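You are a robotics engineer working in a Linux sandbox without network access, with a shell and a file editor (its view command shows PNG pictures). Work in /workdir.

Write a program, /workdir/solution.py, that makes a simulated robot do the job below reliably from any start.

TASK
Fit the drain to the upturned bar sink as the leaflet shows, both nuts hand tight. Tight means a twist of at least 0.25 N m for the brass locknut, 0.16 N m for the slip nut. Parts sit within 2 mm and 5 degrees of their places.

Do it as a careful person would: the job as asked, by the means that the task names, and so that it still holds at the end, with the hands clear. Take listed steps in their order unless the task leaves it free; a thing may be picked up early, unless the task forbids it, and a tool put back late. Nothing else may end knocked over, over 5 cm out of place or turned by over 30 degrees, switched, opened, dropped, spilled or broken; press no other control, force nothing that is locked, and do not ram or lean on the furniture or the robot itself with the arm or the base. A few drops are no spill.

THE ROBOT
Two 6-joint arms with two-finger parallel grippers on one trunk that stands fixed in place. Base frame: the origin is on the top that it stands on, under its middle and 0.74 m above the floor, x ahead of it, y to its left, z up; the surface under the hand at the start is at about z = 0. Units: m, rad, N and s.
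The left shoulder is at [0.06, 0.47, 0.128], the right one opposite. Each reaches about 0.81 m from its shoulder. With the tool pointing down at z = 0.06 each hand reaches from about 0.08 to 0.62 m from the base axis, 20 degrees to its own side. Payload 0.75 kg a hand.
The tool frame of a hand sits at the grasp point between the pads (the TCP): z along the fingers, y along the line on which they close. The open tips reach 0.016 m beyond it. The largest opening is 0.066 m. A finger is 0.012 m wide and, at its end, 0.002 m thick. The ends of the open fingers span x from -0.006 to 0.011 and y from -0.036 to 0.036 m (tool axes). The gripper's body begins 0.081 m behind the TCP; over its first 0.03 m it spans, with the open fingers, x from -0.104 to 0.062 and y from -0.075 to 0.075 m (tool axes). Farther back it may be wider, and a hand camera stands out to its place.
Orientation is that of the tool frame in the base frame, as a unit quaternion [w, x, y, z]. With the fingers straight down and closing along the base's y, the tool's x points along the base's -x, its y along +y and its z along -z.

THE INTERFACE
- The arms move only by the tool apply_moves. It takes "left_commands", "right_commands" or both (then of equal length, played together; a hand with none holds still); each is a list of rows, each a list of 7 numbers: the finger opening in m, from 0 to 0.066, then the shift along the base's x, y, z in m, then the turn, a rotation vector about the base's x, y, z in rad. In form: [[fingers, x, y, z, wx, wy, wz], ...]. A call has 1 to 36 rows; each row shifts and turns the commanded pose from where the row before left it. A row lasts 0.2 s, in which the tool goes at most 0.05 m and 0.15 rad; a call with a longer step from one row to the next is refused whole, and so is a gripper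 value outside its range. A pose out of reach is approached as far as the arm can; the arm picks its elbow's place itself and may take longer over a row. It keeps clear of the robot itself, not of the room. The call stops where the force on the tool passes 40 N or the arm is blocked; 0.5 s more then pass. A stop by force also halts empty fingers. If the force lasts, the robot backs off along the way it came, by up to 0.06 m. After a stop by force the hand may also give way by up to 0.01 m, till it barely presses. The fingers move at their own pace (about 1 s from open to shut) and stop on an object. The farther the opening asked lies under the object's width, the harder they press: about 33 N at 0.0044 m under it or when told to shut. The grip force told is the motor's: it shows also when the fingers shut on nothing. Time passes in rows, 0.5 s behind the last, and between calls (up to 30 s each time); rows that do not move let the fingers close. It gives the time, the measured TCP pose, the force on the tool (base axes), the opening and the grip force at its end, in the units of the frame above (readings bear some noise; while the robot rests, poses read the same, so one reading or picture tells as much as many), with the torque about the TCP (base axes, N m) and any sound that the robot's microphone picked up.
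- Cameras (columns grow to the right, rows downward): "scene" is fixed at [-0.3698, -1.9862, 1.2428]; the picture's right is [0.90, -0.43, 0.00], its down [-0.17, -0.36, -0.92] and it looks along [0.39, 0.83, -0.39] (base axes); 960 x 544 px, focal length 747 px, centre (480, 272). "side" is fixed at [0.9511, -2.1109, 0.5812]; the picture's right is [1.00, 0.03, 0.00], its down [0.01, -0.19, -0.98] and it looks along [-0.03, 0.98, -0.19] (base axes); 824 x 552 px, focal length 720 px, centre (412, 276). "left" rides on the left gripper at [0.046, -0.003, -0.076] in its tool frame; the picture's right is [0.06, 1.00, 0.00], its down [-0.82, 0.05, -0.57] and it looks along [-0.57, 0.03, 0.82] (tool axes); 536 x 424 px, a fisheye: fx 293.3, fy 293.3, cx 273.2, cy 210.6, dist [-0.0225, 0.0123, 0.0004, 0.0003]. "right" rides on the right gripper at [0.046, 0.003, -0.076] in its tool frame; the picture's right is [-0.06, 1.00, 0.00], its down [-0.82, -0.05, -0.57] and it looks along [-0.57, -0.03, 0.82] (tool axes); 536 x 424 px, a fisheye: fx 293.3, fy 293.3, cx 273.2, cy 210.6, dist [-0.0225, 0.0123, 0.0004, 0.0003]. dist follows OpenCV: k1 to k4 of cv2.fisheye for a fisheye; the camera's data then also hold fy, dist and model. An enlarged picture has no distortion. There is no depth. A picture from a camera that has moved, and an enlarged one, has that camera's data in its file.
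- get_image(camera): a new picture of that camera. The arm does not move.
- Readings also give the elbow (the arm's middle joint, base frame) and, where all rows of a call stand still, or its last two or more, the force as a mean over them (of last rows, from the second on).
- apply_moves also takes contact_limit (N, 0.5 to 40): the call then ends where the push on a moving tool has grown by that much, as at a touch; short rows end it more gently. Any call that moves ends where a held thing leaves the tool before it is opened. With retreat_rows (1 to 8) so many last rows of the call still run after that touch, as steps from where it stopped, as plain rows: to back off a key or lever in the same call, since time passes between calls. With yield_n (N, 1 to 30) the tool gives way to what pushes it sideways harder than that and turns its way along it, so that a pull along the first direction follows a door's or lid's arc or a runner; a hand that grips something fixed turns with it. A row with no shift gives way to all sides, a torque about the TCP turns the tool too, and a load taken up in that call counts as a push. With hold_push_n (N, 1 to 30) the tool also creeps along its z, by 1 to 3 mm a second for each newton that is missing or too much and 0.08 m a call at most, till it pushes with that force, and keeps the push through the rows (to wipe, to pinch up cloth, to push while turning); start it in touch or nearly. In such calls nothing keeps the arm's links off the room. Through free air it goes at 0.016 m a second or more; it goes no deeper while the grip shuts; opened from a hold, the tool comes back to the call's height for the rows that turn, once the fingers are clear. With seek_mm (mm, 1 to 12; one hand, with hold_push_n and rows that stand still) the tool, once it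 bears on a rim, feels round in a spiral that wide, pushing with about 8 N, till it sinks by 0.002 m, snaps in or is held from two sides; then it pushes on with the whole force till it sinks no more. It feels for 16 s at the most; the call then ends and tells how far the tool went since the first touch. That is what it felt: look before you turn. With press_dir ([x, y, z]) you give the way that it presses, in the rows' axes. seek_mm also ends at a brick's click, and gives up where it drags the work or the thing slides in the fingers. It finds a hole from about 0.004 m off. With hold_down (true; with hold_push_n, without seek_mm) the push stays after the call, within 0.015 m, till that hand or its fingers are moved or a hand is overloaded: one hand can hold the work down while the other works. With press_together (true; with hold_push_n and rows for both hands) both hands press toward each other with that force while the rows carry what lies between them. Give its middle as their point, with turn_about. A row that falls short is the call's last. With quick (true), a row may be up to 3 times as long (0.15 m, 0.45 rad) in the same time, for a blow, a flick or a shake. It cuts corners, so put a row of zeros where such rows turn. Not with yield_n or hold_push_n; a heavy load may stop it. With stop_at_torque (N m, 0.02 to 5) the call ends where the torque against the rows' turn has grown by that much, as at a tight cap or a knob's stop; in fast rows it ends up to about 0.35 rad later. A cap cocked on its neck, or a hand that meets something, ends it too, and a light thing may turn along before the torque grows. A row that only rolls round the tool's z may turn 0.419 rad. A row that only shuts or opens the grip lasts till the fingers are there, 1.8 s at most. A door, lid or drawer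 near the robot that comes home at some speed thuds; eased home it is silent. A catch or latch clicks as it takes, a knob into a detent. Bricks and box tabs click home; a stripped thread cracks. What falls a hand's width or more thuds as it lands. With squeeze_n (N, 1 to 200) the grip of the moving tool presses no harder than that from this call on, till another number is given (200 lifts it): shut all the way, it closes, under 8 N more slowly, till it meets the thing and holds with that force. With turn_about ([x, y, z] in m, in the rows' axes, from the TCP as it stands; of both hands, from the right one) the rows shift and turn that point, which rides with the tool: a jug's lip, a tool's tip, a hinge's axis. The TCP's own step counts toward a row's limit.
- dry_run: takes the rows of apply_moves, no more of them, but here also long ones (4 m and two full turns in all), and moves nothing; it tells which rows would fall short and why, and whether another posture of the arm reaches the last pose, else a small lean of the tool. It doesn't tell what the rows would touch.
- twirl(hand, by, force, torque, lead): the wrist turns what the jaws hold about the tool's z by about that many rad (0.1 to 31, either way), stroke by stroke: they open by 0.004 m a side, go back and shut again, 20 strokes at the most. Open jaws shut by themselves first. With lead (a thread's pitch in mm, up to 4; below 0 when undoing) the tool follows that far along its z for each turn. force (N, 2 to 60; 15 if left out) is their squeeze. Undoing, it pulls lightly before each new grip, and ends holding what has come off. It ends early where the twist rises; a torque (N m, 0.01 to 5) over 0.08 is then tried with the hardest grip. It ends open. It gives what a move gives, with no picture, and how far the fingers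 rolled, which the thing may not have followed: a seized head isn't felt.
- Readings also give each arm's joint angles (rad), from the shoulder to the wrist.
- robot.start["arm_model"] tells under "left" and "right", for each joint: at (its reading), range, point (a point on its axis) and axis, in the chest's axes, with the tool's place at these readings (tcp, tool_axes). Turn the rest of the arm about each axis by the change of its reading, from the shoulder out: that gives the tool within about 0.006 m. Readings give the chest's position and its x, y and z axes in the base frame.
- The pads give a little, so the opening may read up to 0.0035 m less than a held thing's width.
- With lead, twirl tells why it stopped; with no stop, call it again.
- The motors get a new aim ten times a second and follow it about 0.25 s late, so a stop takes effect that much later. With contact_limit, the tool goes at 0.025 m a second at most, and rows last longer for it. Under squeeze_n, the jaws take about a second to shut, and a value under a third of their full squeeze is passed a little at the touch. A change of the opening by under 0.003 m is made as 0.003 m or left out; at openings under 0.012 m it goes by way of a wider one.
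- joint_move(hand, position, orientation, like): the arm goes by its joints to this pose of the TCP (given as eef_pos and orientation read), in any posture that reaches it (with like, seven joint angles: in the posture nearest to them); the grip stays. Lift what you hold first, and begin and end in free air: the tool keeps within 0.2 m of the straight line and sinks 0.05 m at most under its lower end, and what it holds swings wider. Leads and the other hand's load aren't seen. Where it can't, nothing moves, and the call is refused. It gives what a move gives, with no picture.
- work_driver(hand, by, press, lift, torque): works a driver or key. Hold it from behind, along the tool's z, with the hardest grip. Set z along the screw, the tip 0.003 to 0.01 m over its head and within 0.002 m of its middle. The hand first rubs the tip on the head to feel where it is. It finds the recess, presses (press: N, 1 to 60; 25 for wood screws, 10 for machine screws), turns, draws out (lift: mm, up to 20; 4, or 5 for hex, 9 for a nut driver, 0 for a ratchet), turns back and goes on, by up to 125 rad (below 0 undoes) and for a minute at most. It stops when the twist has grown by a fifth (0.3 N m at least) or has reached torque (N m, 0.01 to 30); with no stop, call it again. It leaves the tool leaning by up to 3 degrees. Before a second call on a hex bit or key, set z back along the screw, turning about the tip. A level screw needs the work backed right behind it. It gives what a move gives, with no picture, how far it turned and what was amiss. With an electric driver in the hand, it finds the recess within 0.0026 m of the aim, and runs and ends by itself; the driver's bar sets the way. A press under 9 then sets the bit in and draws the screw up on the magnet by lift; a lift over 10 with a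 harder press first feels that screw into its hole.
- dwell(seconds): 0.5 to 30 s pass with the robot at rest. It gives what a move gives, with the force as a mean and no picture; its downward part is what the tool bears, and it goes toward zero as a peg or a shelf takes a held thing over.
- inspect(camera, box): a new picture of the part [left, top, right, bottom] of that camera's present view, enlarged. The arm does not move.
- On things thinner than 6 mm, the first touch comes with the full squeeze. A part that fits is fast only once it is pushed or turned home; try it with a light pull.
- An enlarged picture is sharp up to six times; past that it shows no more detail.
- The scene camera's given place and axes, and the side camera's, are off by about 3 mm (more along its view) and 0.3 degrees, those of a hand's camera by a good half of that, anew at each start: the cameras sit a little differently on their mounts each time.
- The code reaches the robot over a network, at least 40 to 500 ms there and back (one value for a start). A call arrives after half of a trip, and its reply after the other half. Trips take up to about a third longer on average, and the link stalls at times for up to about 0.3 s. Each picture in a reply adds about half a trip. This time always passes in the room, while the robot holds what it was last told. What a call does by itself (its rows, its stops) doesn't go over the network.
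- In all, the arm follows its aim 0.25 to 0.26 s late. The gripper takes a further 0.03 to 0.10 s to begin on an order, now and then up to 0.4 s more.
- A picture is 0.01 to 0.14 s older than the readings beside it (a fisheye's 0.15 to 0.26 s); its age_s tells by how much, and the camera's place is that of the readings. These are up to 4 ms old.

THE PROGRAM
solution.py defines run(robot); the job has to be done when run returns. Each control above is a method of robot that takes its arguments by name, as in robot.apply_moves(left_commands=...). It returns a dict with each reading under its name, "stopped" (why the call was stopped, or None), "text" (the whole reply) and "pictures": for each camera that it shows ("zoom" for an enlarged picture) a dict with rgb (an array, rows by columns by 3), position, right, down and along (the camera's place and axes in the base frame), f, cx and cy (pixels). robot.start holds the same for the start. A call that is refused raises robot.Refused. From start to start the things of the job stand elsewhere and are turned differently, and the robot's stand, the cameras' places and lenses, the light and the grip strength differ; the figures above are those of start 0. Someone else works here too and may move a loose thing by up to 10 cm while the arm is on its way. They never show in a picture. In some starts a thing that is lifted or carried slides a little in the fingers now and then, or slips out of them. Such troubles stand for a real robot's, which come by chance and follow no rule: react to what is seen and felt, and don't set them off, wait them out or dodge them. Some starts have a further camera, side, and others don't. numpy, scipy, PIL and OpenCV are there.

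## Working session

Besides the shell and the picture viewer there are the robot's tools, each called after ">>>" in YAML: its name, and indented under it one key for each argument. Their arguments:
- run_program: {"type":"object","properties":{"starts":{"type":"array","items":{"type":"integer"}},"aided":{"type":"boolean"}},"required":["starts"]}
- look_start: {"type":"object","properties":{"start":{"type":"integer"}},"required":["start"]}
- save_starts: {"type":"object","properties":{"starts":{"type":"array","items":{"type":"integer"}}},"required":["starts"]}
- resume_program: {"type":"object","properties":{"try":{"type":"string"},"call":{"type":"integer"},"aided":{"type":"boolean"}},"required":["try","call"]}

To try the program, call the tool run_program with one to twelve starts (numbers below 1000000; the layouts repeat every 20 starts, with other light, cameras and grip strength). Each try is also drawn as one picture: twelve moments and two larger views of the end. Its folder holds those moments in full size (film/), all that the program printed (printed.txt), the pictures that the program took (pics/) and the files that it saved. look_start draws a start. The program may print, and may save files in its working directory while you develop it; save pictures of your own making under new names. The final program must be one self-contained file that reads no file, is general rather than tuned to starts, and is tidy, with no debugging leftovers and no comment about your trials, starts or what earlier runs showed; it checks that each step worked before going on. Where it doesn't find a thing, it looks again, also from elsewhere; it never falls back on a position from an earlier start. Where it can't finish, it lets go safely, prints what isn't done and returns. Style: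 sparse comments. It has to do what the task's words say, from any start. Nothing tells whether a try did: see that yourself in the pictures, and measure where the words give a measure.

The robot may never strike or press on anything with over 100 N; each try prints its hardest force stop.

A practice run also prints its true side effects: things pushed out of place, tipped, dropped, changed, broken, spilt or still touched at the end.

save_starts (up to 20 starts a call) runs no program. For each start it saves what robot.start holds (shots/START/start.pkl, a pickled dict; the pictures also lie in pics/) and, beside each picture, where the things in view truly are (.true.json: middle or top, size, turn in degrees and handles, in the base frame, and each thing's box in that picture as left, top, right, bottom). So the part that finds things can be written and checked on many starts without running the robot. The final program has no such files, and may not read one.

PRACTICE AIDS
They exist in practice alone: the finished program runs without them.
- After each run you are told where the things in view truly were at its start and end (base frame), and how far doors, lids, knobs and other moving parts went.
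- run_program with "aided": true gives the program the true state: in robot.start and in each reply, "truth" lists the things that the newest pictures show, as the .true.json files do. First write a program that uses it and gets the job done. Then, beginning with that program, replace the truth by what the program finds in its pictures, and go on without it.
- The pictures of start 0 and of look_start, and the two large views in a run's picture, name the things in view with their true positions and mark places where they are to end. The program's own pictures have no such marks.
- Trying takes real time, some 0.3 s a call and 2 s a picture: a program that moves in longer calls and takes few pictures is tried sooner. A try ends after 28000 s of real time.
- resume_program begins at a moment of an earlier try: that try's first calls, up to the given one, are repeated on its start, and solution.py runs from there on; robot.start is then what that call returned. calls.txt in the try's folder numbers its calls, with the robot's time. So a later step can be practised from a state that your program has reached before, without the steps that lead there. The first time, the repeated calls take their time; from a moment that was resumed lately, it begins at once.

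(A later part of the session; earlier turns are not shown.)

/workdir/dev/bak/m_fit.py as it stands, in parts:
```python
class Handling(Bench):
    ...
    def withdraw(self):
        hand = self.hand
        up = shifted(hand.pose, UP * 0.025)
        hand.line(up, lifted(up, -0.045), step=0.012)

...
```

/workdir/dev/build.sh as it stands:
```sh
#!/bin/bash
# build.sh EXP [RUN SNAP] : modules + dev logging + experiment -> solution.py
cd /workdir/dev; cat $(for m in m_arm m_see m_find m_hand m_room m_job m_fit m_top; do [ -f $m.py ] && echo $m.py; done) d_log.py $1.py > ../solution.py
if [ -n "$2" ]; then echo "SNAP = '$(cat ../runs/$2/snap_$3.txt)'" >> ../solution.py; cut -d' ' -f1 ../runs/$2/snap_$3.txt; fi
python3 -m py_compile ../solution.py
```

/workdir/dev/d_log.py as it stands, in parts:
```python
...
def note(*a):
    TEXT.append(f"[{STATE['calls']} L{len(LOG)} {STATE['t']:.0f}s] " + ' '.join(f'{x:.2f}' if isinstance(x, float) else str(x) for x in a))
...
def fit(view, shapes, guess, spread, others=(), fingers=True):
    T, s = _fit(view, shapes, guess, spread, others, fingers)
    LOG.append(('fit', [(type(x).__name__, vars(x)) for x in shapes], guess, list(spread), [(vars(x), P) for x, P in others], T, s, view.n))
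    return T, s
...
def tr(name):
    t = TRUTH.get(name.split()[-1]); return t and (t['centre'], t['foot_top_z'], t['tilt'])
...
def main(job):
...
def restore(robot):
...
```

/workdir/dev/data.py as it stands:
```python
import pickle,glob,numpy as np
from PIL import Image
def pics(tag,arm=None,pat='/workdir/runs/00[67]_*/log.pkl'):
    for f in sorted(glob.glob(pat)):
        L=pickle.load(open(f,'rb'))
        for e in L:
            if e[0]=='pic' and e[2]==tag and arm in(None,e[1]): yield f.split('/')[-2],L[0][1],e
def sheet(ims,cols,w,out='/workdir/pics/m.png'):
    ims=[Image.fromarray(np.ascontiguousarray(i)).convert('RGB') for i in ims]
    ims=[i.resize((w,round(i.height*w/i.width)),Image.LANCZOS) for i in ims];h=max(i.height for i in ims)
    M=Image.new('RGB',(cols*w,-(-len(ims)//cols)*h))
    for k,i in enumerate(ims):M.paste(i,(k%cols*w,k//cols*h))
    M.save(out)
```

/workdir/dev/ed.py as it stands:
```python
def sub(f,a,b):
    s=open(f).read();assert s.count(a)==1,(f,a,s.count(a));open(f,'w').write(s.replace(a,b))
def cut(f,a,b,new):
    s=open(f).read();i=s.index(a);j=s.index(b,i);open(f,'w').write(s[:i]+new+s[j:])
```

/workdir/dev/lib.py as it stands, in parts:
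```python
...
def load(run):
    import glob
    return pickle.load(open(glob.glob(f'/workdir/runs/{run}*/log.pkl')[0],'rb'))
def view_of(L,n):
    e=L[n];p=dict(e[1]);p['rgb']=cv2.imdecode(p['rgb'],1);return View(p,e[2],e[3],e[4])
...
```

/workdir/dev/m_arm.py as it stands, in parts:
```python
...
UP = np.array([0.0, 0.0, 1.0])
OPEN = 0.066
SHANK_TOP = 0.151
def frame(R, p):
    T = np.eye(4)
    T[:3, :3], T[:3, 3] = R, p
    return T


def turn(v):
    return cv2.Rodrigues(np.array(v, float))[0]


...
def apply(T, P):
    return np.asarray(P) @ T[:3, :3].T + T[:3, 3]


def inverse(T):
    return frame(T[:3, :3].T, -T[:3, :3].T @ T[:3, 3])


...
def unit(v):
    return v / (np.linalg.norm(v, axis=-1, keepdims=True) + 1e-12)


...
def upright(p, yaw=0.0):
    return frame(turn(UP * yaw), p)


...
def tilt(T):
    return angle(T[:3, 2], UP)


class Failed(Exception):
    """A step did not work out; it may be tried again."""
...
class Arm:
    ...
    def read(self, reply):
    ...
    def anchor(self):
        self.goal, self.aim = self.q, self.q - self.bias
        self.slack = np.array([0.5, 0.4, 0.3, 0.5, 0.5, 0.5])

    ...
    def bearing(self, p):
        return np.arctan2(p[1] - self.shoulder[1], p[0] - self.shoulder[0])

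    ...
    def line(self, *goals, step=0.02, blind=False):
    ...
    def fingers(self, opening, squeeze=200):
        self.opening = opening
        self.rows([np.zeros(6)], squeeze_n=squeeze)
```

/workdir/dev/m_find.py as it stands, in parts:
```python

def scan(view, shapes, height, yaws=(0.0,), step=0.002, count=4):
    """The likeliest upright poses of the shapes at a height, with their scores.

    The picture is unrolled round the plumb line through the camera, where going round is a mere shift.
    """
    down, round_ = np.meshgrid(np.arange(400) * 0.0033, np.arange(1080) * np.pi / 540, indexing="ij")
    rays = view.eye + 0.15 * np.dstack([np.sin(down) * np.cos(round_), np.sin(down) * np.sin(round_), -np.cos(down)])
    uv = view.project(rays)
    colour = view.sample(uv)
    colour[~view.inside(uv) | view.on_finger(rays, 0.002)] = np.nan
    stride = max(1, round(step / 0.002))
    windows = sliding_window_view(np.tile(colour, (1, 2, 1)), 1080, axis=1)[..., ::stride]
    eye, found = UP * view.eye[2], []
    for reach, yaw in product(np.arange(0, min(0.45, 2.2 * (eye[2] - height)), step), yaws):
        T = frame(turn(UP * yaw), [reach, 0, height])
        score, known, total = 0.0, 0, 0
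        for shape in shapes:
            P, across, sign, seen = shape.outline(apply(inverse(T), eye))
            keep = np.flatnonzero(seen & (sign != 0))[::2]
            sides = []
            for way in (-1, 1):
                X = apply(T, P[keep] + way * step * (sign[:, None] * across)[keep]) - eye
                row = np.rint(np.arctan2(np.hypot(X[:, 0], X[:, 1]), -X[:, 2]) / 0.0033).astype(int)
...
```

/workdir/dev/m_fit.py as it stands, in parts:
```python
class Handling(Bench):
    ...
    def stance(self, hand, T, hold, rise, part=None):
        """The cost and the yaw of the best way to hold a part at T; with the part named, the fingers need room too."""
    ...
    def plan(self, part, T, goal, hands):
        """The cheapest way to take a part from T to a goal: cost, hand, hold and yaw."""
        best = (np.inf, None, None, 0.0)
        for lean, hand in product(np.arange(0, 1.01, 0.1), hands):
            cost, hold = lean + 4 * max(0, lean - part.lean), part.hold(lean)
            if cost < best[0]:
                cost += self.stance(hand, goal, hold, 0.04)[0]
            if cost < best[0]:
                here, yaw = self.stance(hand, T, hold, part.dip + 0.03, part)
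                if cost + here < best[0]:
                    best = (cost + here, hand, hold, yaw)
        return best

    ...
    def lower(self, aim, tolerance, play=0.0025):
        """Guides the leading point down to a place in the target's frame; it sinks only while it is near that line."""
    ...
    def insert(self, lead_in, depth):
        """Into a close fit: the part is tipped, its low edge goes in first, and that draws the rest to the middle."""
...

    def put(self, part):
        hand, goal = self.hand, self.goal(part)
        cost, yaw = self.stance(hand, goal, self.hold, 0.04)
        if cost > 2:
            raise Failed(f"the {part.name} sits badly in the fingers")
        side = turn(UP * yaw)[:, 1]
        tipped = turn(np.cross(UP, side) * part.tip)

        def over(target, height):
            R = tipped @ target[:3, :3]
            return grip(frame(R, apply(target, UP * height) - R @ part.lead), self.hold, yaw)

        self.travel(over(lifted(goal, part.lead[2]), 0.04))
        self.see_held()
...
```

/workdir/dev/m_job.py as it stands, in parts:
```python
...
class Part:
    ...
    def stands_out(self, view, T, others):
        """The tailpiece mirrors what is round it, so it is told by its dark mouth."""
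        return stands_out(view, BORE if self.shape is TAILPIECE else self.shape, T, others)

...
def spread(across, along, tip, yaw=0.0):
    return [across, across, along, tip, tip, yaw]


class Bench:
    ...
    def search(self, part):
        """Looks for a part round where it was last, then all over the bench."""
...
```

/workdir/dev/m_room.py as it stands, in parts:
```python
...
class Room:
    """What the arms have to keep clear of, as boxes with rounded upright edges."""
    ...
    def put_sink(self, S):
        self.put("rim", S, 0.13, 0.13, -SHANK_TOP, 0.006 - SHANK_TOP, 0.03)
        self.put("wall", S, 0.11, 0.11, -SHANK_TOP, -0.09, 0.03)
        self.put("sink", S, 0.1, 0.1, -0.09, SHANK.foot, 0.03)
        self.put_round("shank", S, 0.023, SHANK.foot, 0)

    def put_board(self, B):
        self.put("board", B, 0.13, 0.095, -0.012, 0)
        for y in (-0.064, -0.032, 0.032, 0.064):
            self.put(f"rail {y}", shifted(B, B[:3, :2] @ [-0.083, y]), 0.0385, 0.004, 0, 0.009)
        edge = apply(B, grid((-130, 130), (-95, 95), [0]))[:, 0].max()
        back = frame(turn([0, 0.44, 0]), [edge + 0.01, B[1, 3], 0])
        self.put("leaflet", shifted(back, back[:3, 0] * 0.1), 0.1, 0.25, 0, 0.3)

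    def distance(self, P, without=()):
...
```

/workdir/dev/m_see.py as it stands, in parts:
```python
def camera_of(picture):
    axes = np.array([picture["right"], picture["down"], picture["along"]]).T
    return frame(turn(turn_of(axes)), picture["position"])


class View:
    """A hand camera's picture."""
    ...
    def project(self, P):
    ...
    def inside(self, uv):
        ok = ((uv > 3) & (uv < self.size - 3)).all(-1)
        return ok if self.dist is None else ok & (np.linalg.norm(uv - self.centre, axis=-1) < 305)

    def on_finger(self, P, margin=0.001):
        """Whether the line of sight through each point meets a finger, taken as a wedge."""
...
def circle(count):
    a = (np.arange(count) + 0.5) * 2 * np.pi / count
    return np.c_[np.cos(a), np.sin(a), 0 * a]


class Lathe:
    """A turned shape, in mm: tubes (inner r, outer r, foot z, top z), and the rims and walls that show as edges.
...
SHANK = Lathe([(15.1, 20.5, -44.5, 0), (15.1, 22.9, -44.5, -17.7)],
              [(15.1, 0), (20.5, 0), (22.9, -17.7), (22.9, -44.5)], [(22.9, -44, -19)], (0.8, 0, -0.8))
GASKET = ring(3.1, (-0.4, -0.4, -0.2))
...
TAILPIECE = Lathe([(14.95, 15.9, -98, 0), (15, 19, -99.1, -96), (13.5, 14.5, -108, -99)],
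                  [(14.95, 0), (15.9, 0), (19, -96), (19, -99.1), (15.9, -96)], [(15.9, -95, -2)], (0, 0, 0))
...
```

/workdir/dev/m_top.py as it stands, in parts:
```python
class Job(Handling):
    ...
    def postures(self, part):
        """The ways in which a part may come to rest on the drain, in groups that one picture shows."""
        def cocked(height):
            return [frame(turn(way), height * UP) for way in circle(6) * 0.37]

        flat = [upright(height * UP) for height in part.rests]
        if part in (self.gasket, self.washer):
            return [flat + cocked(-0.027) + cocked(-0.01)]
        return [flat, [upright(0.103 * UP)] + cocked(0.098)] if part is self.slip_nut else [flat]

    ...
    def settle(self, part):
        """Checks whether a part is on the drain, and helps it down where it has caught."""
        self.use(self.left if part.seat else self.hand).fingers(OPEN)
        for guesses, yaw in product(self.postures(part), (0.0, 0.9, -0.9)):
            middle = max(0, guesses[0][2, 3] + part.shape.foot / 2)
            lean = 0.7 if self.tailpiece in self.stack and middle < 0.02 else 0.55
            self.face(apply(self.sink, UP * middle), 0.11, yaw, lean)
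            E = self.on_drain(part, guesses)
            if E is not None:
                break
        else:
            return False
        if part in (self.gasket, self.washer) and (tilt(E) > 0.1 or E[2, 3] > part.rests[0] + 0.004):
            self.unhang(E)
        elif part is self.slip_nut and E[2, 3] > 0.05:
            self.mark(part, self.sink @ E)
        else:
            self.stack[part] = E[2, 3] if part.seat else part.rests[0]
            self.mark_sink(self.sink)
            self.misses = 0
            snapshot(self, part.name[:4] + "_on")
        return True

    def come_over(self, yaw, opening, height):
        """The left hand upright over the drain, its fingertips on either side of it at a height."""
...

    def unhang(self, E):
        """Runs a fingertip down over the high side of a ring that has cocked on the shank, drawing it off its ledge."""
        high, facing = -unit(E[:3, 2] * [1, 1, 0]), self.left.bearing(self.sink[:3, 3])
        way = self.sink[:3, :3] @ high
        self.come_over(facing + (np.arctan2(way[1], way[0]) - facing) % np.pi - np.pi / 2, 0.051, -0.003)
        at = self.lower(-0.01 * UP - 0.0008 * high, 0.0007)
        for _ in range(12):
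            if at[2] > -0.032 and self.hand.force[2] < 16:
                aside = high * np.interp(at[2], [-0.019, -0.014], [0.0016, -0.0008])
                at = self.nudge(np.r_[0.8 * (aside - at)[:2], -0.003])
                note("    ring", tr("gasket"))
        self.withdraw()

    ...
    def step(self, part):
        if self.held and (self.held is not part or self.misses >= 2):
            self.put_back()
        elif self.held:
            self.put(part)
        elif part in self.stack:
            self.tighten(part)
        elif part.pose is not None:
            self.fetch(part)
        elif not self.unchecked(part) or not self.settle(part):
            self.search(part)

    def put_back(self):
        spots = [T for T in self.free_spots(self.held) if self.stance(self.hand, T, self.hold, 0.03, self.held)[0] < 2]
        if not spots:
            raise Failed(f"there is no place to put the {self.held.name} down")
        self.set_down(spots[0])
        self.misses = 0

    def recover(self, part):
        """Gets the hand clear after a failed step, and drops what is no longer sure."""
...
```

View /workdir/pics/m.png

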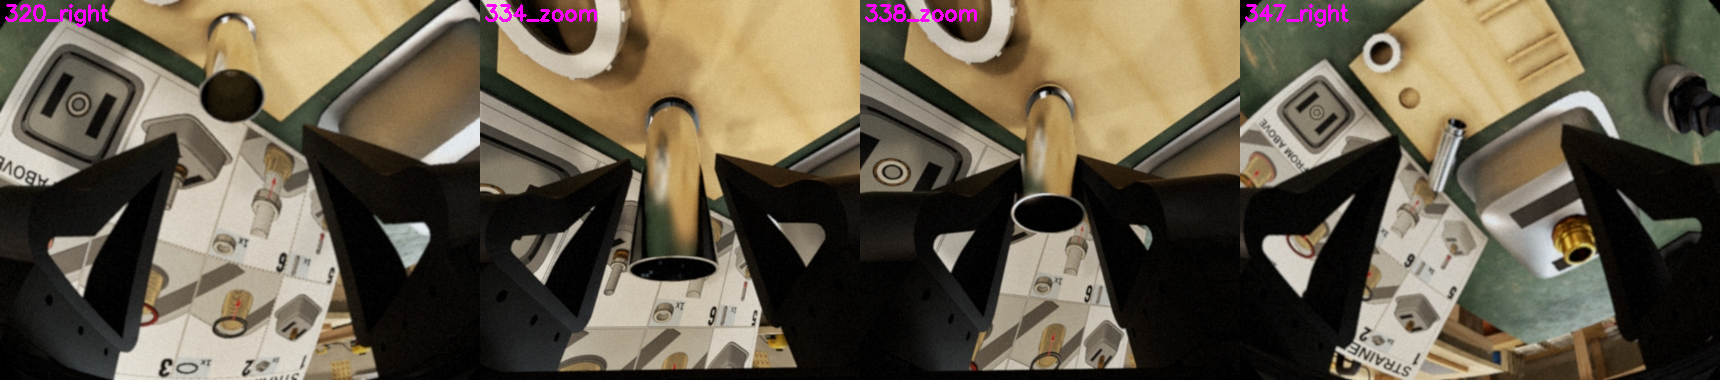

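```bash
cd /workdir/dev; python3 - <<'E'
import glob,re,numpy as np
for r in sorted(glob.glob('../runs/0[5-7]*_start*')):
    try: T=open(r+'/trace.txt').read().split('\n')
    except: continue
    if r[-11:-8] in ('060','061','062','063','064','065','066','067'): continue
    part=None;last=None;out=[]
    for l in T:
        m=re.search(r'plan (\w+)',l)
        if m: part=m[1]
        if ' off ' in l: last=None
        m=re.search(r'^\[(\d+).* held ([\d.]+) \[([^]]*)\] \[([^]]*)\] ([\d.]+)',l)
        if m:
            p=np.array(m[3].split(),float)
            if part=='tailpiece' and last is None and p[2]>-33: out.append(f'{part}@{m[1]} first z={p[2]}')
            if last is not None and np.linalg.norm(p-last)>4: out.append(f'{part}@{m[1]} d={(p-last).round(0)} s={m[2]}')
            last=p
        if 'left the tool' in l and 'STOP' in l: out.append(f'{part}@{l[1:5]} OUT {re.search(r"row (\d+)",l)[1]} {"(lift)" if last is None else "(carry)"}')
    if out: print(r[8:],out)
E
grep -n "tailpiece\|held\|FAILED" ../runs/068_start34/trace.txt | sed -n '/plan tailpiece/,+8p' | cut -c1-170; cat lib.py | head -30
```

```text
051_start6 ['tailpiece@425 first z=-31.8']
051_start7 ['tailpiece@288 first z=-26.3']
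058_start10 ['locknut@141  OUT 6 (carry)', 'tailpiece@306 first z=-32.8']
058_start12 ['tailpiece@308 first z=-32.6']
058_start8 ['locknut@186  OUT 6 (lift)', 'tailpiece@355 first z=-26.6']
059_start13 ['tailpiece@281 first z=-30.7']
059_start14 ['locknut@219  OUT 6 (lift)']
059_start17 ['tailpiece@289 first z=-32.0']
059_start23 ['locknut@325  OUT 6 (lift)', 'locknut@351 d=[2. 0. 8.] s=0.71']
068_start21 ['tailpiece@292 d=[3. 3. 4.] s=0.79']
068_start23 ['locknut@143  OUT 5 (carry)']
068_start34 ['locknut@194  OUT 6 (lift)', 'tailpiece@406 d=[-1. -0.  5.] s=0.55']
068_start38 ['locknut@144 d=[2. 0. 7.] s=0.73']
070_start106 ['tailpiece@293 first z=-31.7']
070_start107 ['slip@460 d=[ 4. -0. -0.] s=0.66']
186:[351 L693 591s] plan tailpiece 1.33 left 51.57 -68.28
195:[373 L729 628s]   held 0.72 [  4.4  -0.2 -45.8] [-0.  0.] 30.90
204:[404 L775 676s]   held 0.45 [-18.8   3.3 -43.1] [-26.8   4.1] 30.30
205:[406 L779 680s]   held 0.55 [-19.6   2.9 -38.1] [-30.2   1.1] 30.30
224:[440 L864 714s]   on drain tailpiece 0.58 1.00 [ 0.9 -1.7 99. ] [ 0.1 -0.6] [57.6] ([0.352, 0.141, 0.197], [0.143, 0.251], 0)
234:[459 L895 746s]   held 0.66 [ 4.  -0.3 -0.1] [ 0.1 -0.3] 49.20
242:[485 L933 790s]   held 0.65 [0.2 0.5 1.7] [-22.5   0.9] 48.90
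243:[487 L938 796s]   held 0.49 [0.3 0.5 1.6] [-22.9   1.1] 48.90
import os,sys,time
for _m in ('m_arm','m_see','m_find','m_hand','m_room','m_job','m_fit','m_top'):
    _f=f'/workdir/dev/{_m}.py'
    if os.path.exists(_f): exec(compile(open(_f).read(),_f,'exec'))
from data import *
np.set_printoptions(precision=2,suppress=True,linewidth=200)
def mount_of(S,h):
    w,x,y,z=S[h+'_orientation'];p=S['pictures'][h]
    return inverse(frame(Rotation.from_quat([x,y,z,w]).as_matrix(),S[h+'_eef_pos']))@frame(turn(turn_of(np.array([p['right'],p['down'],p['along']]).T)),p['position'])
def draw(view,items,scale=1,fingers=True):
    im=cv2.resize(view.rgb,None,fx=scale,fy=scale,interpolation=cv2.INTER_CUBIC)
    for shapes,T in items:
        r=edge_profiles(view,shapes,T,(),3,fingers)
        if r is None: continue
        for u in r[2][1]: cv2.circle(im,(int((u[0]*scale-.5)*16),int((u[1]*scale-.5)*16)),14,(0,255,255),-1,cv2.LINE_AA,4)
    return im
def views(tag,arm=None):
    for name,S,e in pics(tag,arm):
        _,h,_,full,zoom,pose,width,truth=e
        M=mount_of(S,h);tool=camera_of(full)@inverse(M)
        v=View(full,tool,M,width)
        T,s=fit(v,[finger_edges(width)],v.tool,[.002]*3+[0]*3,fingers=False)
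        M=inverse(T)@v.pose
        yield name,View(full,tool,M,width),(View(zoom,tool,M,width) if zoom else None),truth
def rv(T): return np.degrees(turn_of(T[:3,:3]))
import pickle
def load(run):
    import glob
    return pickle.load(open(glob.glob(f'/workdir/runs/{run}*/log.pkl')[0],'rb'))
def view_of(L,n):
```

```bash
cd /workdir/dev; python3 - <<'E'
from ed import *
cut('m_top.py','    def unhang(self, E):','        at = self.lower(-0.01 * UP - 0.0008 * high, 0.0007)','''    def across(self, E):
        """The way to the high side of a cocked ring, and the yaw that sets the fingers on that line."""
        high, facing = -unit(E[:3, 2] * [1, 1, 0]), self.left.bearing(self.sink[:3, 3])
        way = self.sink[:3, :3] @ high
        return high, facing + (np.arctan2(way[1], way[0]) - facing) % np.pi - np.pi / 2

    def unhook(self, E):
        """Spreads the fingertips inside a ring that has caught on the shank's top, pushing it over the rim."""
        high, yaw = self.across(E)
        self.come_over(yaw, 0.016, 0.007)
        self.lower(0.002 * UP, 0.001)
        for opening in (0.03, 0.04):
            self.hand.fingers(opening)
            self.lower(0.001 * UP + 0.0005 * high, 0.001)
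            note("    ring", tr("gasket"), self.hand.width * 1e3)
        self.withdraw()

    def unhang(self, E):
        """Runs a fingertip down over the high side of a ring that has cocked on the shank, drawing it off its ledge."""
        high, yaw = self.across(E)
        self.come_over(yaw, 0.051, -0.003)
''')
sub('m_top.py','''        if part in (self.gasket, self.washer) and (tilt(E) > 0.1 or E[2, 3] > part.rests[0] + 0.004):
            self.unhang(E)
''','''        if part in (self.gasket, self.washer) and E[2, 3] > -0.013:
            self.unhook(E)
        elif part in (self.gasket, self.washer) and (tilt(E) > 0.1 or E[2, 3] > part.rests[0] + 0.004):
            self.unhang(E)
''')
sub('m_top.py','cocked(-0.027) + cocked(-0.01)]','cocked(-0.027, 0.37) + cocked(-0.008, 0.5, 0.003)]')
sub('m_top.py','''        def cocked(height):
            return [frame(turn(way), height * UP) for way in circle(6) * 0.37]
''','''        def cocked(height, by, aside=0.0):
            return [frame(turn(way * by), height * UP + aside * np.cross(way, UP)) for way in circle(6)]
''')
sub('m_top.py','cocked(0.098)]','cocked(0.098, 0.37)]')
sub('m_top.py','''        if self.held and (self.held is not part or self.misses >= 2):
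            self.put_back()
''','''        if self.held and (self.held is not part or self.misses >= 2 or self.fitting_stance(part)[0] > 2):
            self.put_back()
''')
sub('m_fit.py','''    def put(self, part):
        hand, goal = self.hand, self.goal(part)
        cost, yaw = self.stance(hand, goal, self.hold, 0.04)
        if cost > 2:
            raise Failed(f"the {part.name} sits badly in the fingers")
''','''    def fitting_stance(self, part):
        return self.stance(self.hand, self.goal(part), self.hold, 0.04)

    def put(self, part):
        hand, goal, yaw = self.hand, self.goal(part), self.fitting_stance(part)[1]
''')
sub('m_fit.py','cost += self.stance(hand, goal, hold, 0.04)[0]','cost += self.stance(hand, goal, hold, 0.055)[0]')
E
cat > h1.py <<'E'


def job(robot):
    b = restore(robot)
    for h in (b.left, b.right):
        h.read(robot.start); h.anchor(); h.opening = min(OPEN, h.width)
    b.held = None; b.gasket.last = b.sink[:3, 3]
    for _ in range(7):
        if b.gasket in b.stack: break
        try: b.step(b.gasket)
        except Failed as e:
            note('FAILED', e); b.recover(b.gasket)
    note('END', tr('gasket'), tr('sink'))
run = main(job)
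E
./build.sh h1 070_start105 gask_down
python3 - <<'E'
import sys; sys.path.insert(0,'/workdir/dev')
from lib import *
L=load('070_start105')
def cocked(height, by, aside=0.0): return [frame(turn(way * by), height * UP + aside * np.cross(way, UP)) for way in circle(6)]
for n in (228,310,334,419,443,520):
    i=L[n-1][7];v=view_of(L,i);S=L[i+1][5]
    F=[fit(v,[GASKET],S@E,spread(.0015,.003,.1),[(SHANK,S)]) for E in cocked(-.008,.5,.003)]
    T,s=max(F,key=lambda f:f[1]);E=inverse(S)@T
    print(n,[round(f[1],2) for f in F],E[:3,3]*1e3,np.degrees(E[:2,2]),stands_out(v,GASKET,T,[(SHANK,S)]))
E
```

```text
77
228 [0.72, 0.28, 0.27, 0.27, 0.24, 0.71] [ 1.19 -0.62 -9.06] [  5.19 -27.02] 0.9895991315659657
310 [0.42, 0.14, 0.12, 0.16, 0.19, 0.25] [ 0.62 -4.01 -7.11] [  2.19 -30.41] 0.5767991760315458
334 [0.64, 0.1, 0.12, 0.17, 0.17, 0.28] [ 1.49 -4.26 -8.33] [  1.93 -29.32] 0.7775864218990488
419 [0.21, 0.18, 0.14, 0.18, 0.17, 0.23] [-1.01 -2.04 -8.26] [ -4.43 -24.37] 0.8657541938800852
443 [0.65, 0.14, 0.13, 0.19, 0.18, 0.65] [ 1.44 -4.4  -8.49] [  0.34 -30.  ] 0.7711713317094285
520 [0.11, 0.13, 0.14, 0.16, 0.24, 0.21] [-1.75  1.14 -9.25] [-25.31  -3.48] 0.4861044091764713
```

>>> resume_program:
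  try: "070_start105"
  call: 116
  aided: true

```text
start 105: the program ran to its end; ended at 282 s after 98 calls; force stops 0; side effects: none; picture: runs/071_start105/film.png
truly, at the start (base frame, m): drain gasket middle [0.126, -0.092, 0.023], turned -85.0 degrees; friction washer middle [0.135, -0.187, 0.022], turned -85.0 degrees; flanged tailpiece middle [0.303, -0.124, 0.058], turned -85.0 degrees; brass locknut middle [0.201, -0.069, 0.019], turned -4.0 degrees; slip nut middle [0.319, -0.229, 0.018], turned 13.0 degrees; sink drain leaflet middle [0.47, -0.151, 0.133], turned -89.0 degrees; drain parts board middle [0.213, -0.132, 0.01], turned -85.0 degrees; screen panel middle [0.71, 0.37, 0.149], turned -90.0 degrees
truly, at the end (base frame, m): drain gasket middle [0.202, 0.139, 0.108], turned -126.0 degrees; friction washer middle [0.135, -0.187, 0.022], turned -85.0 degrees; flanged tailpiece middle [0.303, -0.124, 0.058], turned -85.0 degrees; brass locknut middle [0.201, -0.069, 0.019], turned -4.0 degrees; slip nut middle [0.319, -0.229, 0.018], turned 13.0 degrees; upturned bar sink middle [0.202, 0.14, 0.076], turned -90.0 degrees; drain parts board middle [0.213, -0.132, 0.01], turned -85.0 degrees; sink drain leaflet middle [0.47, -0.151, 0.133], turned -89.0 degrees
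real 123 cpu 7 pictures 50
```

```bash
cd /workdir/dev; grep -vE " sink " ../runs/071_start105/trace.txt | awk '!/ rel /||NR<30' | cut -c1-230 | head -50; git status 2>/dev/null | head -1; grep -n "def unhook" m_top.py
```

```text
[82 L25 171s]   on drain gasket 0.70 0.97 [ 0.8 -1.5 -9.4] [  1.4 -29.3] [13.9 25.1 26.4 39.4 22.6 22.1 21.4 19.  70.  30.7 27.5 26.3 25.4 46.1] ([0.202, 0.137, 0.141], [0.118, 0.164], 31)
[89 L38 186s]   rel [ 0.   0.1 12.7] [ 0.4 -0.1]  0.67 H [ 0.  0. 16.] S [200.3 140.3 150.9] [0.3 0.2] F [-0.8 -0.2  3.3]
[91 L42 188s]   rel [-0.4  1.9  7. ] [-0.6 -0.2]  0.68 H [ 0.  0. 16.] S [199.8 139.7 150.8] [ 0.6 -0.4] F [-0.8 -0.3  3.5]
[92 L45 188s]   rel [-0.7  1.6  6.9] [-0.4  0.1]  0.62 H [ 0.  0. 16.] S [200.  140.  150.9] [ 0.4 -0.1] F [-0.8 -0.3  3.5]
[94 L49 191s]   rel [ 0.8 -0.1  2.5] [-0.5 -0.7]  0.66 H [ 0.  0. 16.] S [199.7 139.9 151. ] [ 0.6 -0.4] F [-0.1 -1.9  3.6]
[96 L53 192s]   rel [ 0.5 -0.8  1.9] [-0.3 -0.3]  0.68 H [ 0.  0. 16.] S [200.  140.5 151.1] [ 0.1 -0.2] F [ 0.3 -1.6  3.6]
[98 L57 194s]   rel [0.  0.  1.1] [-0.2 -0.3]  0.74 H [ 0.  0. 16.] S [200.  140.2 151.1] [0.2 0.1] F [ 0.6 -2.3  8.2]
[98 L57 194s]     ring ([0.202, 0.138, 0.122], [0.103, 0.141], 24) 30.10
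[100 L61 196s]   rel [-0.2 -0.4  1.1] [-0.2 -0.3]  0.76 H [ 0.  0. 16.] S [200.  140.3 150.9] [0.2 0. ] F [ 1.6 -4.   6.2]
[100 L61 196s]     ring ([0.202, 0.138, 0.122], [0.103, 0.141], 24) 39.40
[106 L87 204s]   on drain gasket 0.65 1.00 [  0.5  -4.3 -28.3] [ -1.3 -21.7] [19.8 18.5 63.  12.  19.2 30.  16.6 64.8 16.2 20.4 17.5 17.4 19.8 26.3] ([0.202, 0.138, 0.122], [0.103, 0.141], 24)
[112 L99 214s]   rel [ 0.8  0.  11.5] [0.  0.1]  0.75 H [ 0.  0. 16.] S [200.3 140.4 151. ] [0.2 0.1] F [-1.4  0.7  0.4]
[114 L103 216s]   rel [ 0.   1.5 -2.5] [-0.   0.1]  0.73 H [ 0.  0. 16.] S [200.3 140.2 151.1] [0.2 0. ] F [ 0.7 -0.7  4.7]
[115 L106 216s]   rel [-0.1  1.5 -2.6] [0.  0.1]  0.74 H [ 0.  0. 16.] S [200.4 140.2 151.1] [0.2 0. ] F [ 0.7 -0.7  4.7]
[117 L110 219s]   rel [-0.7 -1.2 -9.6] [-0.3 -1. ]  0.76 H [ 0.  0. 16.] S [200.  140.1 150.9] [ 0.2 -0.1] F [ 0.  -0.1  2.2]
[119 L114 221s]   rel [ 0.3 -0.8 -9.9] [ 0.  -0.8]  0.73 H [ 0.  0. 16.] S [200.2 140.3 150.8] [ 0.2 -0.1] F [ 0.  -0.5  3. ]
[121 L118 223s]   rel [  0.4  -1.2 -11.2] [ 0.1 -1. ]  0.73 H [ 0.  0. 16.] S [200.3 140.3 150.8] [ 0.2 -0.1] F [-0.3 -0.7  3.9]
[121 L118 223s]     ring ([0.202, 0.138, 0.122], [0.103, 0.141], 24)
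[123 L122 225s]   rel [  0.3  -1.4 -13.6] [ 0.2 -1.1]  0.74 H [ 0.  0. 16.] S [200.1 140.3 150.8] [ 0.2 -0.1] F [ 0.8 -0.1  4.2]
[123 L122 225s]     ring ([0.202, 0.139, 0.122], [0.105, 0.14], 22)
[125 L126 227s]   rel [  0.   -0.3 -17.7] [ 0.1 -1. ]  0.75 H [ 0.  0. 16.] S [200.  140.3 150.6] [ 0.2 -0.2] F [ 0.6 -1.1  2.8]
[125 L126 227s]     ring ([0.202, 0.139, 0.122], [0.11, 0.133], 17)
[127 L130 229s]   rel [ -0.2   0.3 -20.9] [ 0. -1.]  0.73 H [ 0.  0. 16.] S [200.1 140.5 150.8] [ 0.2 -0.3] F [ 0.1 -1.5  3.7]
[127 L130 229s]     ring ([0.202, 0.14, 0.122], [0.107, 0.136], 17)
[129 L134 231s]   rel [  0.4   1.1 -24.8] [ 0.4 -1. ]  0.75 H [ 0.  0. 16.] S [200.1 140.4 150.8] [ 0.1 -0.3] F [ 1.4 -1.8  5.7]
[129 L134 231s]     ring ([0.202, 0.14, 0.121], [0.107, 0.136], 18)
[131 L138 233s]   rel [  0.4   1.  -25.1] [ 0.5 -1.1]  0.76 H [ 0.  0. 16.] S [200.1 140.3 150.8] [ 0.1 -0.3] F [ 1.6 -2.8 14.4]
[131 L138 233s]     ring ([0.202, 0.14, 0.121], [0.107, 0.136], 18)
[133 L142 235s]   rel [  0.5   1.  -25.2] [ 0.7 -1.7]  0.75 H [ 0.  0. 16.] S [200.2 140.4 150.7] [ 0.2 -0.3] F [ 1.3 -4.1 17. ]
[133 L142 235s]     ring ([0.202, 0.14, 0.121], [0.107, 0.136], 18)
[139 L168 242s]   on drain gasket 0.69 0.74 [  0.1  -2.2 -28.9] [-16.9   2.6] [23.  22.4 19.4 24.2 26.7 55.8 69.4 65.2 22.  22.6 25.8 19.6 35.5 15.2] ([0.202, 0.14, 0.121], [0.107, 0.136], 18)
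[154 L199 260s]     ring ([0.202, 0.14, 0.121], [0.107, 0.136], 18)
[156 L203 262s]     ring ([0.202, 0.14, 0.121], [0.107, 0.136], 18)
[158 L207 264s]     ring ([0.202, 0.14, 0.121], [0.109, 0.134], 17)
[160 L211 266s]     ring ([0.202, 0.14, 0.12], [0.108, 0.133], 15)
[162 L215 268s]     ring ([0.202, 0.14, 0.12], [0.106, 0.135], 16)
[164 L219 270s]     ring ([0.202, 0.14, 0.12], [0.108, 0.132], 14)
[166 L223 271s]     ring ([0.202, 0.139, 0.108], [0.105, 0.11], 0)
[168 L227 273s]     ring ([0.202, 0.139, 0.108], [0.105, 0.11], 0)
[174 L253 280s]   on drain gasket 0.55 0.93 [  0.7  -2.7 -42.1] [ 0.3 -0.6] [55.   8.8 20.  30.3 42.3 26.3 30.  20.3 17.7 19.  17.7 20.6 27.8 22.1] ([0.202, 0.139, 0.108], [0.105, 0.11], 0)
[174 L253 280s] SNAP gask_on 174
[174 L253 280s] END ([0.202, 0.139, 0.108], [0.105, 0.11], 0) ([0.202, 0.14, 0.076], [0.0, 0.151], 0)
73:    def unhook(self, E):
```

```bash
cd /workdir/dev; python3 - <<'E'
from ed import *
sub('m_find.py','''def scan(view, shapes, height, yaws=(0.0,), step=0.002, count=4):
    """The likeliest upright poses of the shapes at a height, with their scores.
''','''def scan(view, shapes, height, yaws=(0.0,), step=0.002, count=4, tipped=0.0):
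    """The likeliest poses of the shapes at a height, with their scores.
''')
sub('m_find.py','T = frame(turn(UP * yaw), [reach, 0, height])','T = frame(turn(UP * yaw) @ turn([0, tipped, 0]), [reach, 0, height])')
E
cat data.py | head -30; cat ../runs/069_start104/pics/347_right.json | head -c 700
cat > t5.py <<'E'
from lib import *
import glob,json
from multiprocessing import Pool
L=load('070_start104'); M={}
for e in L:
    if e[0]=='view': M['left' if e[2][1,3]>0.3 else 'right' if e[2][1,3]<-0.3 else 'x']=e[3]
def V(f):
    j=json.load(open(f[:-3]+'json')); j['rgb']=cv2.imread(f)[...,::-1].copy(); m=M['left' if 'left' in f else 'right']
    return View(j,camera_of(j)@inverse(m),m,OPEN)
true=np.array([.352,-.116,.027])
def one(f):
    v=V(f);t=time.time();out=[]
    if not v.inside(v.project(true)): return f[-13:]+' not in view'
    for T,s in scan(v,[TAILPIECE],.024,np.arange(0,2*np.pi,.13),.003,6,np.pi/2):
        T,u=fit(v,[TAILPIECE],T,spread(.004,.007,.05,.08))
        out.append('%.2f/%.2f d%d%s'%(s,u,1e3*np.linalg.norm(apply(T,-.054*UP)-true),'+' if T[0,2]>0 else '-'))
    return f[-13:]+' %.0fs '%(time.time()-t)+' '.join(out)
if __name__=='__main__':
    F=[f for f in sorted(glob.glob('../runs/069_start104/pics/*t.png')) if int(f.split('/')[-1][:3])>340][:14]
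    for r in Pool(4).map(one,F): print(r)
E
nproc; python3 t5.py
```

```text
import pickle,glob,numpy as np
from PIL import Image
def pics(tag,arm=None,pat='/workdir/runs/00[67]_*/log.pkl'):
    for f in sorted(glob.glob(pat)):
        L=pickle.load(open(f,'rb'))
        for e in L:
            if e[0]=='pic' and e[2]==tag and arm in(None,e[1]): yield f.split('/')[-2],L[0][1],e
def sheet(ims,cols,w,out='/workdir/pics/m.png'):
    ims=[Image.fromarray(np.ascontiguousarray(i)).convert('RGB') for i in ims]
    ims=[i.resize((w,round(i.height*w/i.width)),Image.LANCZOS) for i in ims];h=max(i.height for i in ims)
    M=Image.new('RGB',(cols*w,-(-len(ims)//cols)*h))
    for k,i in enumerate(ims):M.paste(i,(k%cols*w,k//cols*h))
    M.save(out)
{"position": [0.2076, -0.2278, 0.3519], "right": [-0.8107, 0.5854, 0.0093], "down": [0.4865, 0.6646, 0.5672], "along": [0.3258, 0.4643, -0.8235], "f": 293.3, "cx": 273.2, "cy": 210.6, "fy": 293.3, "dist": [-0.0225, 0.0123, 0.0004, 0.0003], "model": "fisheye", "age_s": 0.2}2
347_right.png 45s 0.87/0.61 d188+ 0.87/0.45 d283- 0.82/0.62 d326+ 0.82/0.51 d276+ 0.81/0.82 d302+ 0.81/0.72 d52-
357_right.png 46s 0.91/0.48 d192+ 0.86/0.48 d244- 0.83/0.58 d426- 0.83/0.33 d280- 0.83/0.80 d195- 0.82/0.48 d303-
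365_right.png 47s 0.85/0.54 d15- 0.83/0.61 d121- 0.83/0.53 d194- 0.81/0.55 d218- 0.80/0.53 d220+ 0.80/0.37 d249-
375_right.png 46s 0.89/0.34 d191- 0.86/0.44 d180+ 0.85/0.49 d286- 0.85/0.52 d176- 0.84/0.38 d182+ 0.84/0.46 d269+
383_right.png 44s 0.86/0.38 d240- 0.83/0.78 d181- 0.80/0.33 d140- 0.80/0.46 d222+ 0.79/0.47 d227- 0.79/0.44 d541+
/393_left.png 45s 0.98/0.50 d134- 0.90/0.50 d118+ 0.87/0.80 d314- 0.87/0.48 d224- 0.86/0.43 d295+ 0.85/0.41 d15+
/400_left.png 44s 0.87/0.48 d66- 0.86/0.82 d337- 0.85/0.62 d160+ 0.84/0.38 d126- 0.84/0.47 d40- 0.84/0.51 d432+
/410_left.png 43s 0.93/0.54 d183+ 0.84/0.42 d177- 0.84/0.73 d152+ 0.83/0.56 d131+ 0.82/0.47 d209+ 0.82/0.55 d143+
/417_left.png 45s 0.94/0.60 d230+ 0.92/0.55 d166- 0.88/0.46 d177+ 0.84/0.41 d243- 0.82/0.36 d99+ 0.81/0.38 d192+
423_right.png 46s 0.90/0.46 d196+ 0.87/0.49 d315- 0.84/0.55 d14- 0.84/0.33 d212- 0.84/0.47 d33+ 0.81/0.46 d300+
433_right.png 45s 0.87/0.72 d219- 0.84/0.43 d137- 0.83/0.81 d275+ 0.83/0.84 d263+ 0.83/0.78 d288+ 0.82/0.81 d250+
440_right.png 44s 0.93/0.75 d214- 0.89/0.54 d289+ 0.88/0.50 d181+ 0.88/0.47 d212+ 0.87/0.47 d59- 0.84/0.32 d231-
446_right.png 21s 0.84/0.50 d6- 0.83/0.38 d543- 0.80/0.36 d587- 0.79/0.43 d583- 0.78/0.63 d209- 0.78/0.54 d75+
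457_right.png 21s 0.80/0.58 d4- 0.80/0.34 d140- 0.79/0.67 d529+ 0.79/0.36 d97- 0.78/0.44 d112- 0.77/0.36 d185-
```

```bash
cd /workdir/dev; cat > t6.py <<'E'
from t5 import *
ims=[]
for f in [f for f in sorted(glob.glob('../runs/069_start104/pics/*t.png')) if int(f.split('/')[-1][:3])>340][:16]:
    v=V(f);u=v.project(true).astype(int)
    if not v.inside(u): continue
    im=cv2.copyMakeBorder(v.rgb,80,80,80,80,0)[u[1]:u[1]+160,u[0]:u[0]+160]; ims.append(im)
sheet(ims[:12],6,250)
E
python3 t6.py; grep -n "tailpiece" ../runs/059_start14/trace.txt | tail -2 | cut -c1-400
```

```text
5368:[9865 L26914 9515s] spot tailpiece 0.41 0.17 0.00 [ 408.6 -262.9  221.8] 5.07 err (array([ -41.7, -211.1,  139. ]), 93)
5369:[9870 L26923 9527s] spot tailpiece 0.59 0.53 0.00 [335.5 136.5 215.2] 7.32 err (array([-112.8,  189.2,  132.7]), 93)
```

View /workdir/pics/m.png

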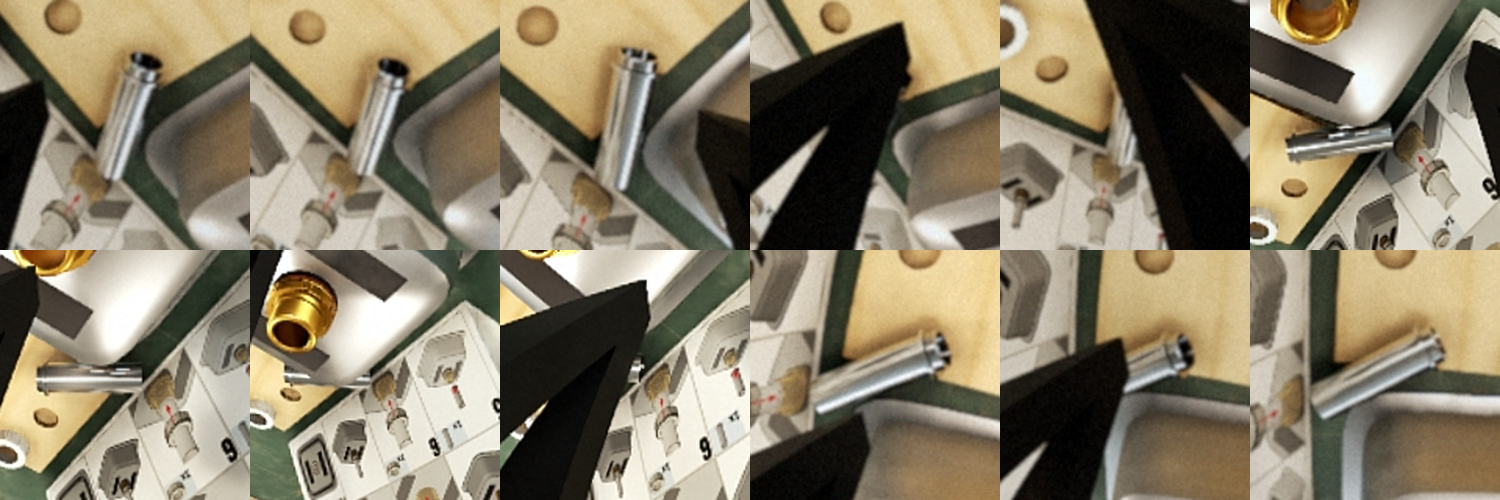

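```bash
cd /workdir/dev; cat > t7.py <<'E'
from t5 import *
room=Room(); room.put_sink(upright([.251,.042,SHANK_TOP],0)); room.put_board(upright([.253,-.208,.012],-.03))
def mk(tone): return Lathe([(0,15.9,-108,0)],[(15.9,0),(15.9,-108)],[(15.9,-108,0)],tone)
def one(f):
    v=V(f);res=f[-13:]
    if not v.inside(v.project(true)) or v.on_finger(true[None])[0]: return ''
    for tone in ((-.3,0,1),(-.2,-.5,1.2)):
        t=time.time();out=[]
        for T,s in scan(v,[mk(tone)],.024,np.arange(0,np.pi,.13),.005,30,np.pi/2):
            c=apply(T,-.054*UP)
            if room.distance(np.linspace(v.eye,c+UP*.005,40)).min()<-.003: continue
            out.append('%.2f d%d'%(s,1e3*np.linalg.norm(c-true)))
        res+='\n   %.0fs '%(time.time()-t)+' '.join(out[:6])
    return res
if __name__=='__main__':
    F=[f for f in sorted(glob.glob('../runs/069_start104/pics/*t.png')) if int(f.split('/')[-1][:3])>340][:16]
    for r in Pool(2).map(one,F):
        if r: print(r)
E
python3 t7.py
```

```text
347_right.png
   3s 0.61 d13 0.58 d12 0.57 d218 0.56 d133 0.54 d169 0.53 d208
   3s 0.59 d13 0.59 d12 0.52 d169 0.51 d136 0.50 d224 0.49 d59
357_right.png
   3s 0.64 d13 0.60 d78 0.55 d139 0.55 d99 0.54 d188 0.52 d221
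   3s 0.63 d13 0.59 d78 0.54 d188 0.53 d139 0.52 d99 0.50 d28
365_right.png
   3s 0.69 d3 0.67 d101 0.58 d131 0.54 d79 0.53 d89 0.52 d168
   3s 0.69 d3 0.63 d101 0.54 d131 0.52 d168 0.51 d79 0.50 d180
383_right.png
   3s 0.66 d100 0.66 d542 0.63 d141 0.60 d229 0.59 d252 0.59 d252
   3s 0.61 d100 0.59 d229 0.58 d139 0.57 d229 0.57 d252 0.56 d81
/393_left.png
   3s 0.77 d112 0.64 d124 0.61 d84 0.56 d297 0.53 d204 0.51 d307
   3s 0.74 d112 0.60 d84 0.60 d124 0.52 d48 0.52 d204 0.50 d297
/400_left.png
   3s 0.60 d83 0.60 d201 0.60 d284 0.58 d418 0.58 d107 0.55 d421
   3s 0.58 d201 0.56 d83 0.54 d112 0.53 d284 0.53 d121 0.53 d352
/410_left.png
   3s 0.53 d324 0.51 d106 0.51 d324 0.46 d473 0.46 d323 0.44 d497
   3s 0.53 d322 0.51 d106 0.50 d324 0.46 d492 0.45 d324 0.41 d475
423_right.png
   3s 0.74 d4 0.74 d103 0.63 d86 0.61 d242 0.55 d32 0.54 d239
   3s 0.77 d4 0.70 d103 0.54 d32 0.54 d242 0.51 d86 0.50 d82
440_right.png
   3s 0.69 d5 0.59 d157 0.58 d238 0.55 d84 0.55 d86 0.55 d127
   3s 0.71 d5 0.56 d157 0.53 d127 0.51 d125 0.50 d182 0.50 d66
446_right.png
   3s 0.71 d78 0.67 d15 0.65 d99 0.63 d174 0.60 d500 0.59 d246
   3s 0.69 d78 0.66 d15 0.61 d99 0.60 d174 0.54 d266 0.52 d246
457_right.png
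   3s 0.77 d109 0.65 d15 0.64 d86 0.57 d40 0.57 d141 0.57 d518
   3s 0.72 d109 0.64 d15 0.61 d86 0.56 d36 0.54 d237 0.53 d261
/468_left.png
   3s 0.63 d101 0.62 d108 0.60 d164 0.58 d226 0.56 d42 0.55 d322
   3s 0.59 d101 0.59 d108 0.59 d164 0.56 d226 0.55 d189 0.54 d322
```

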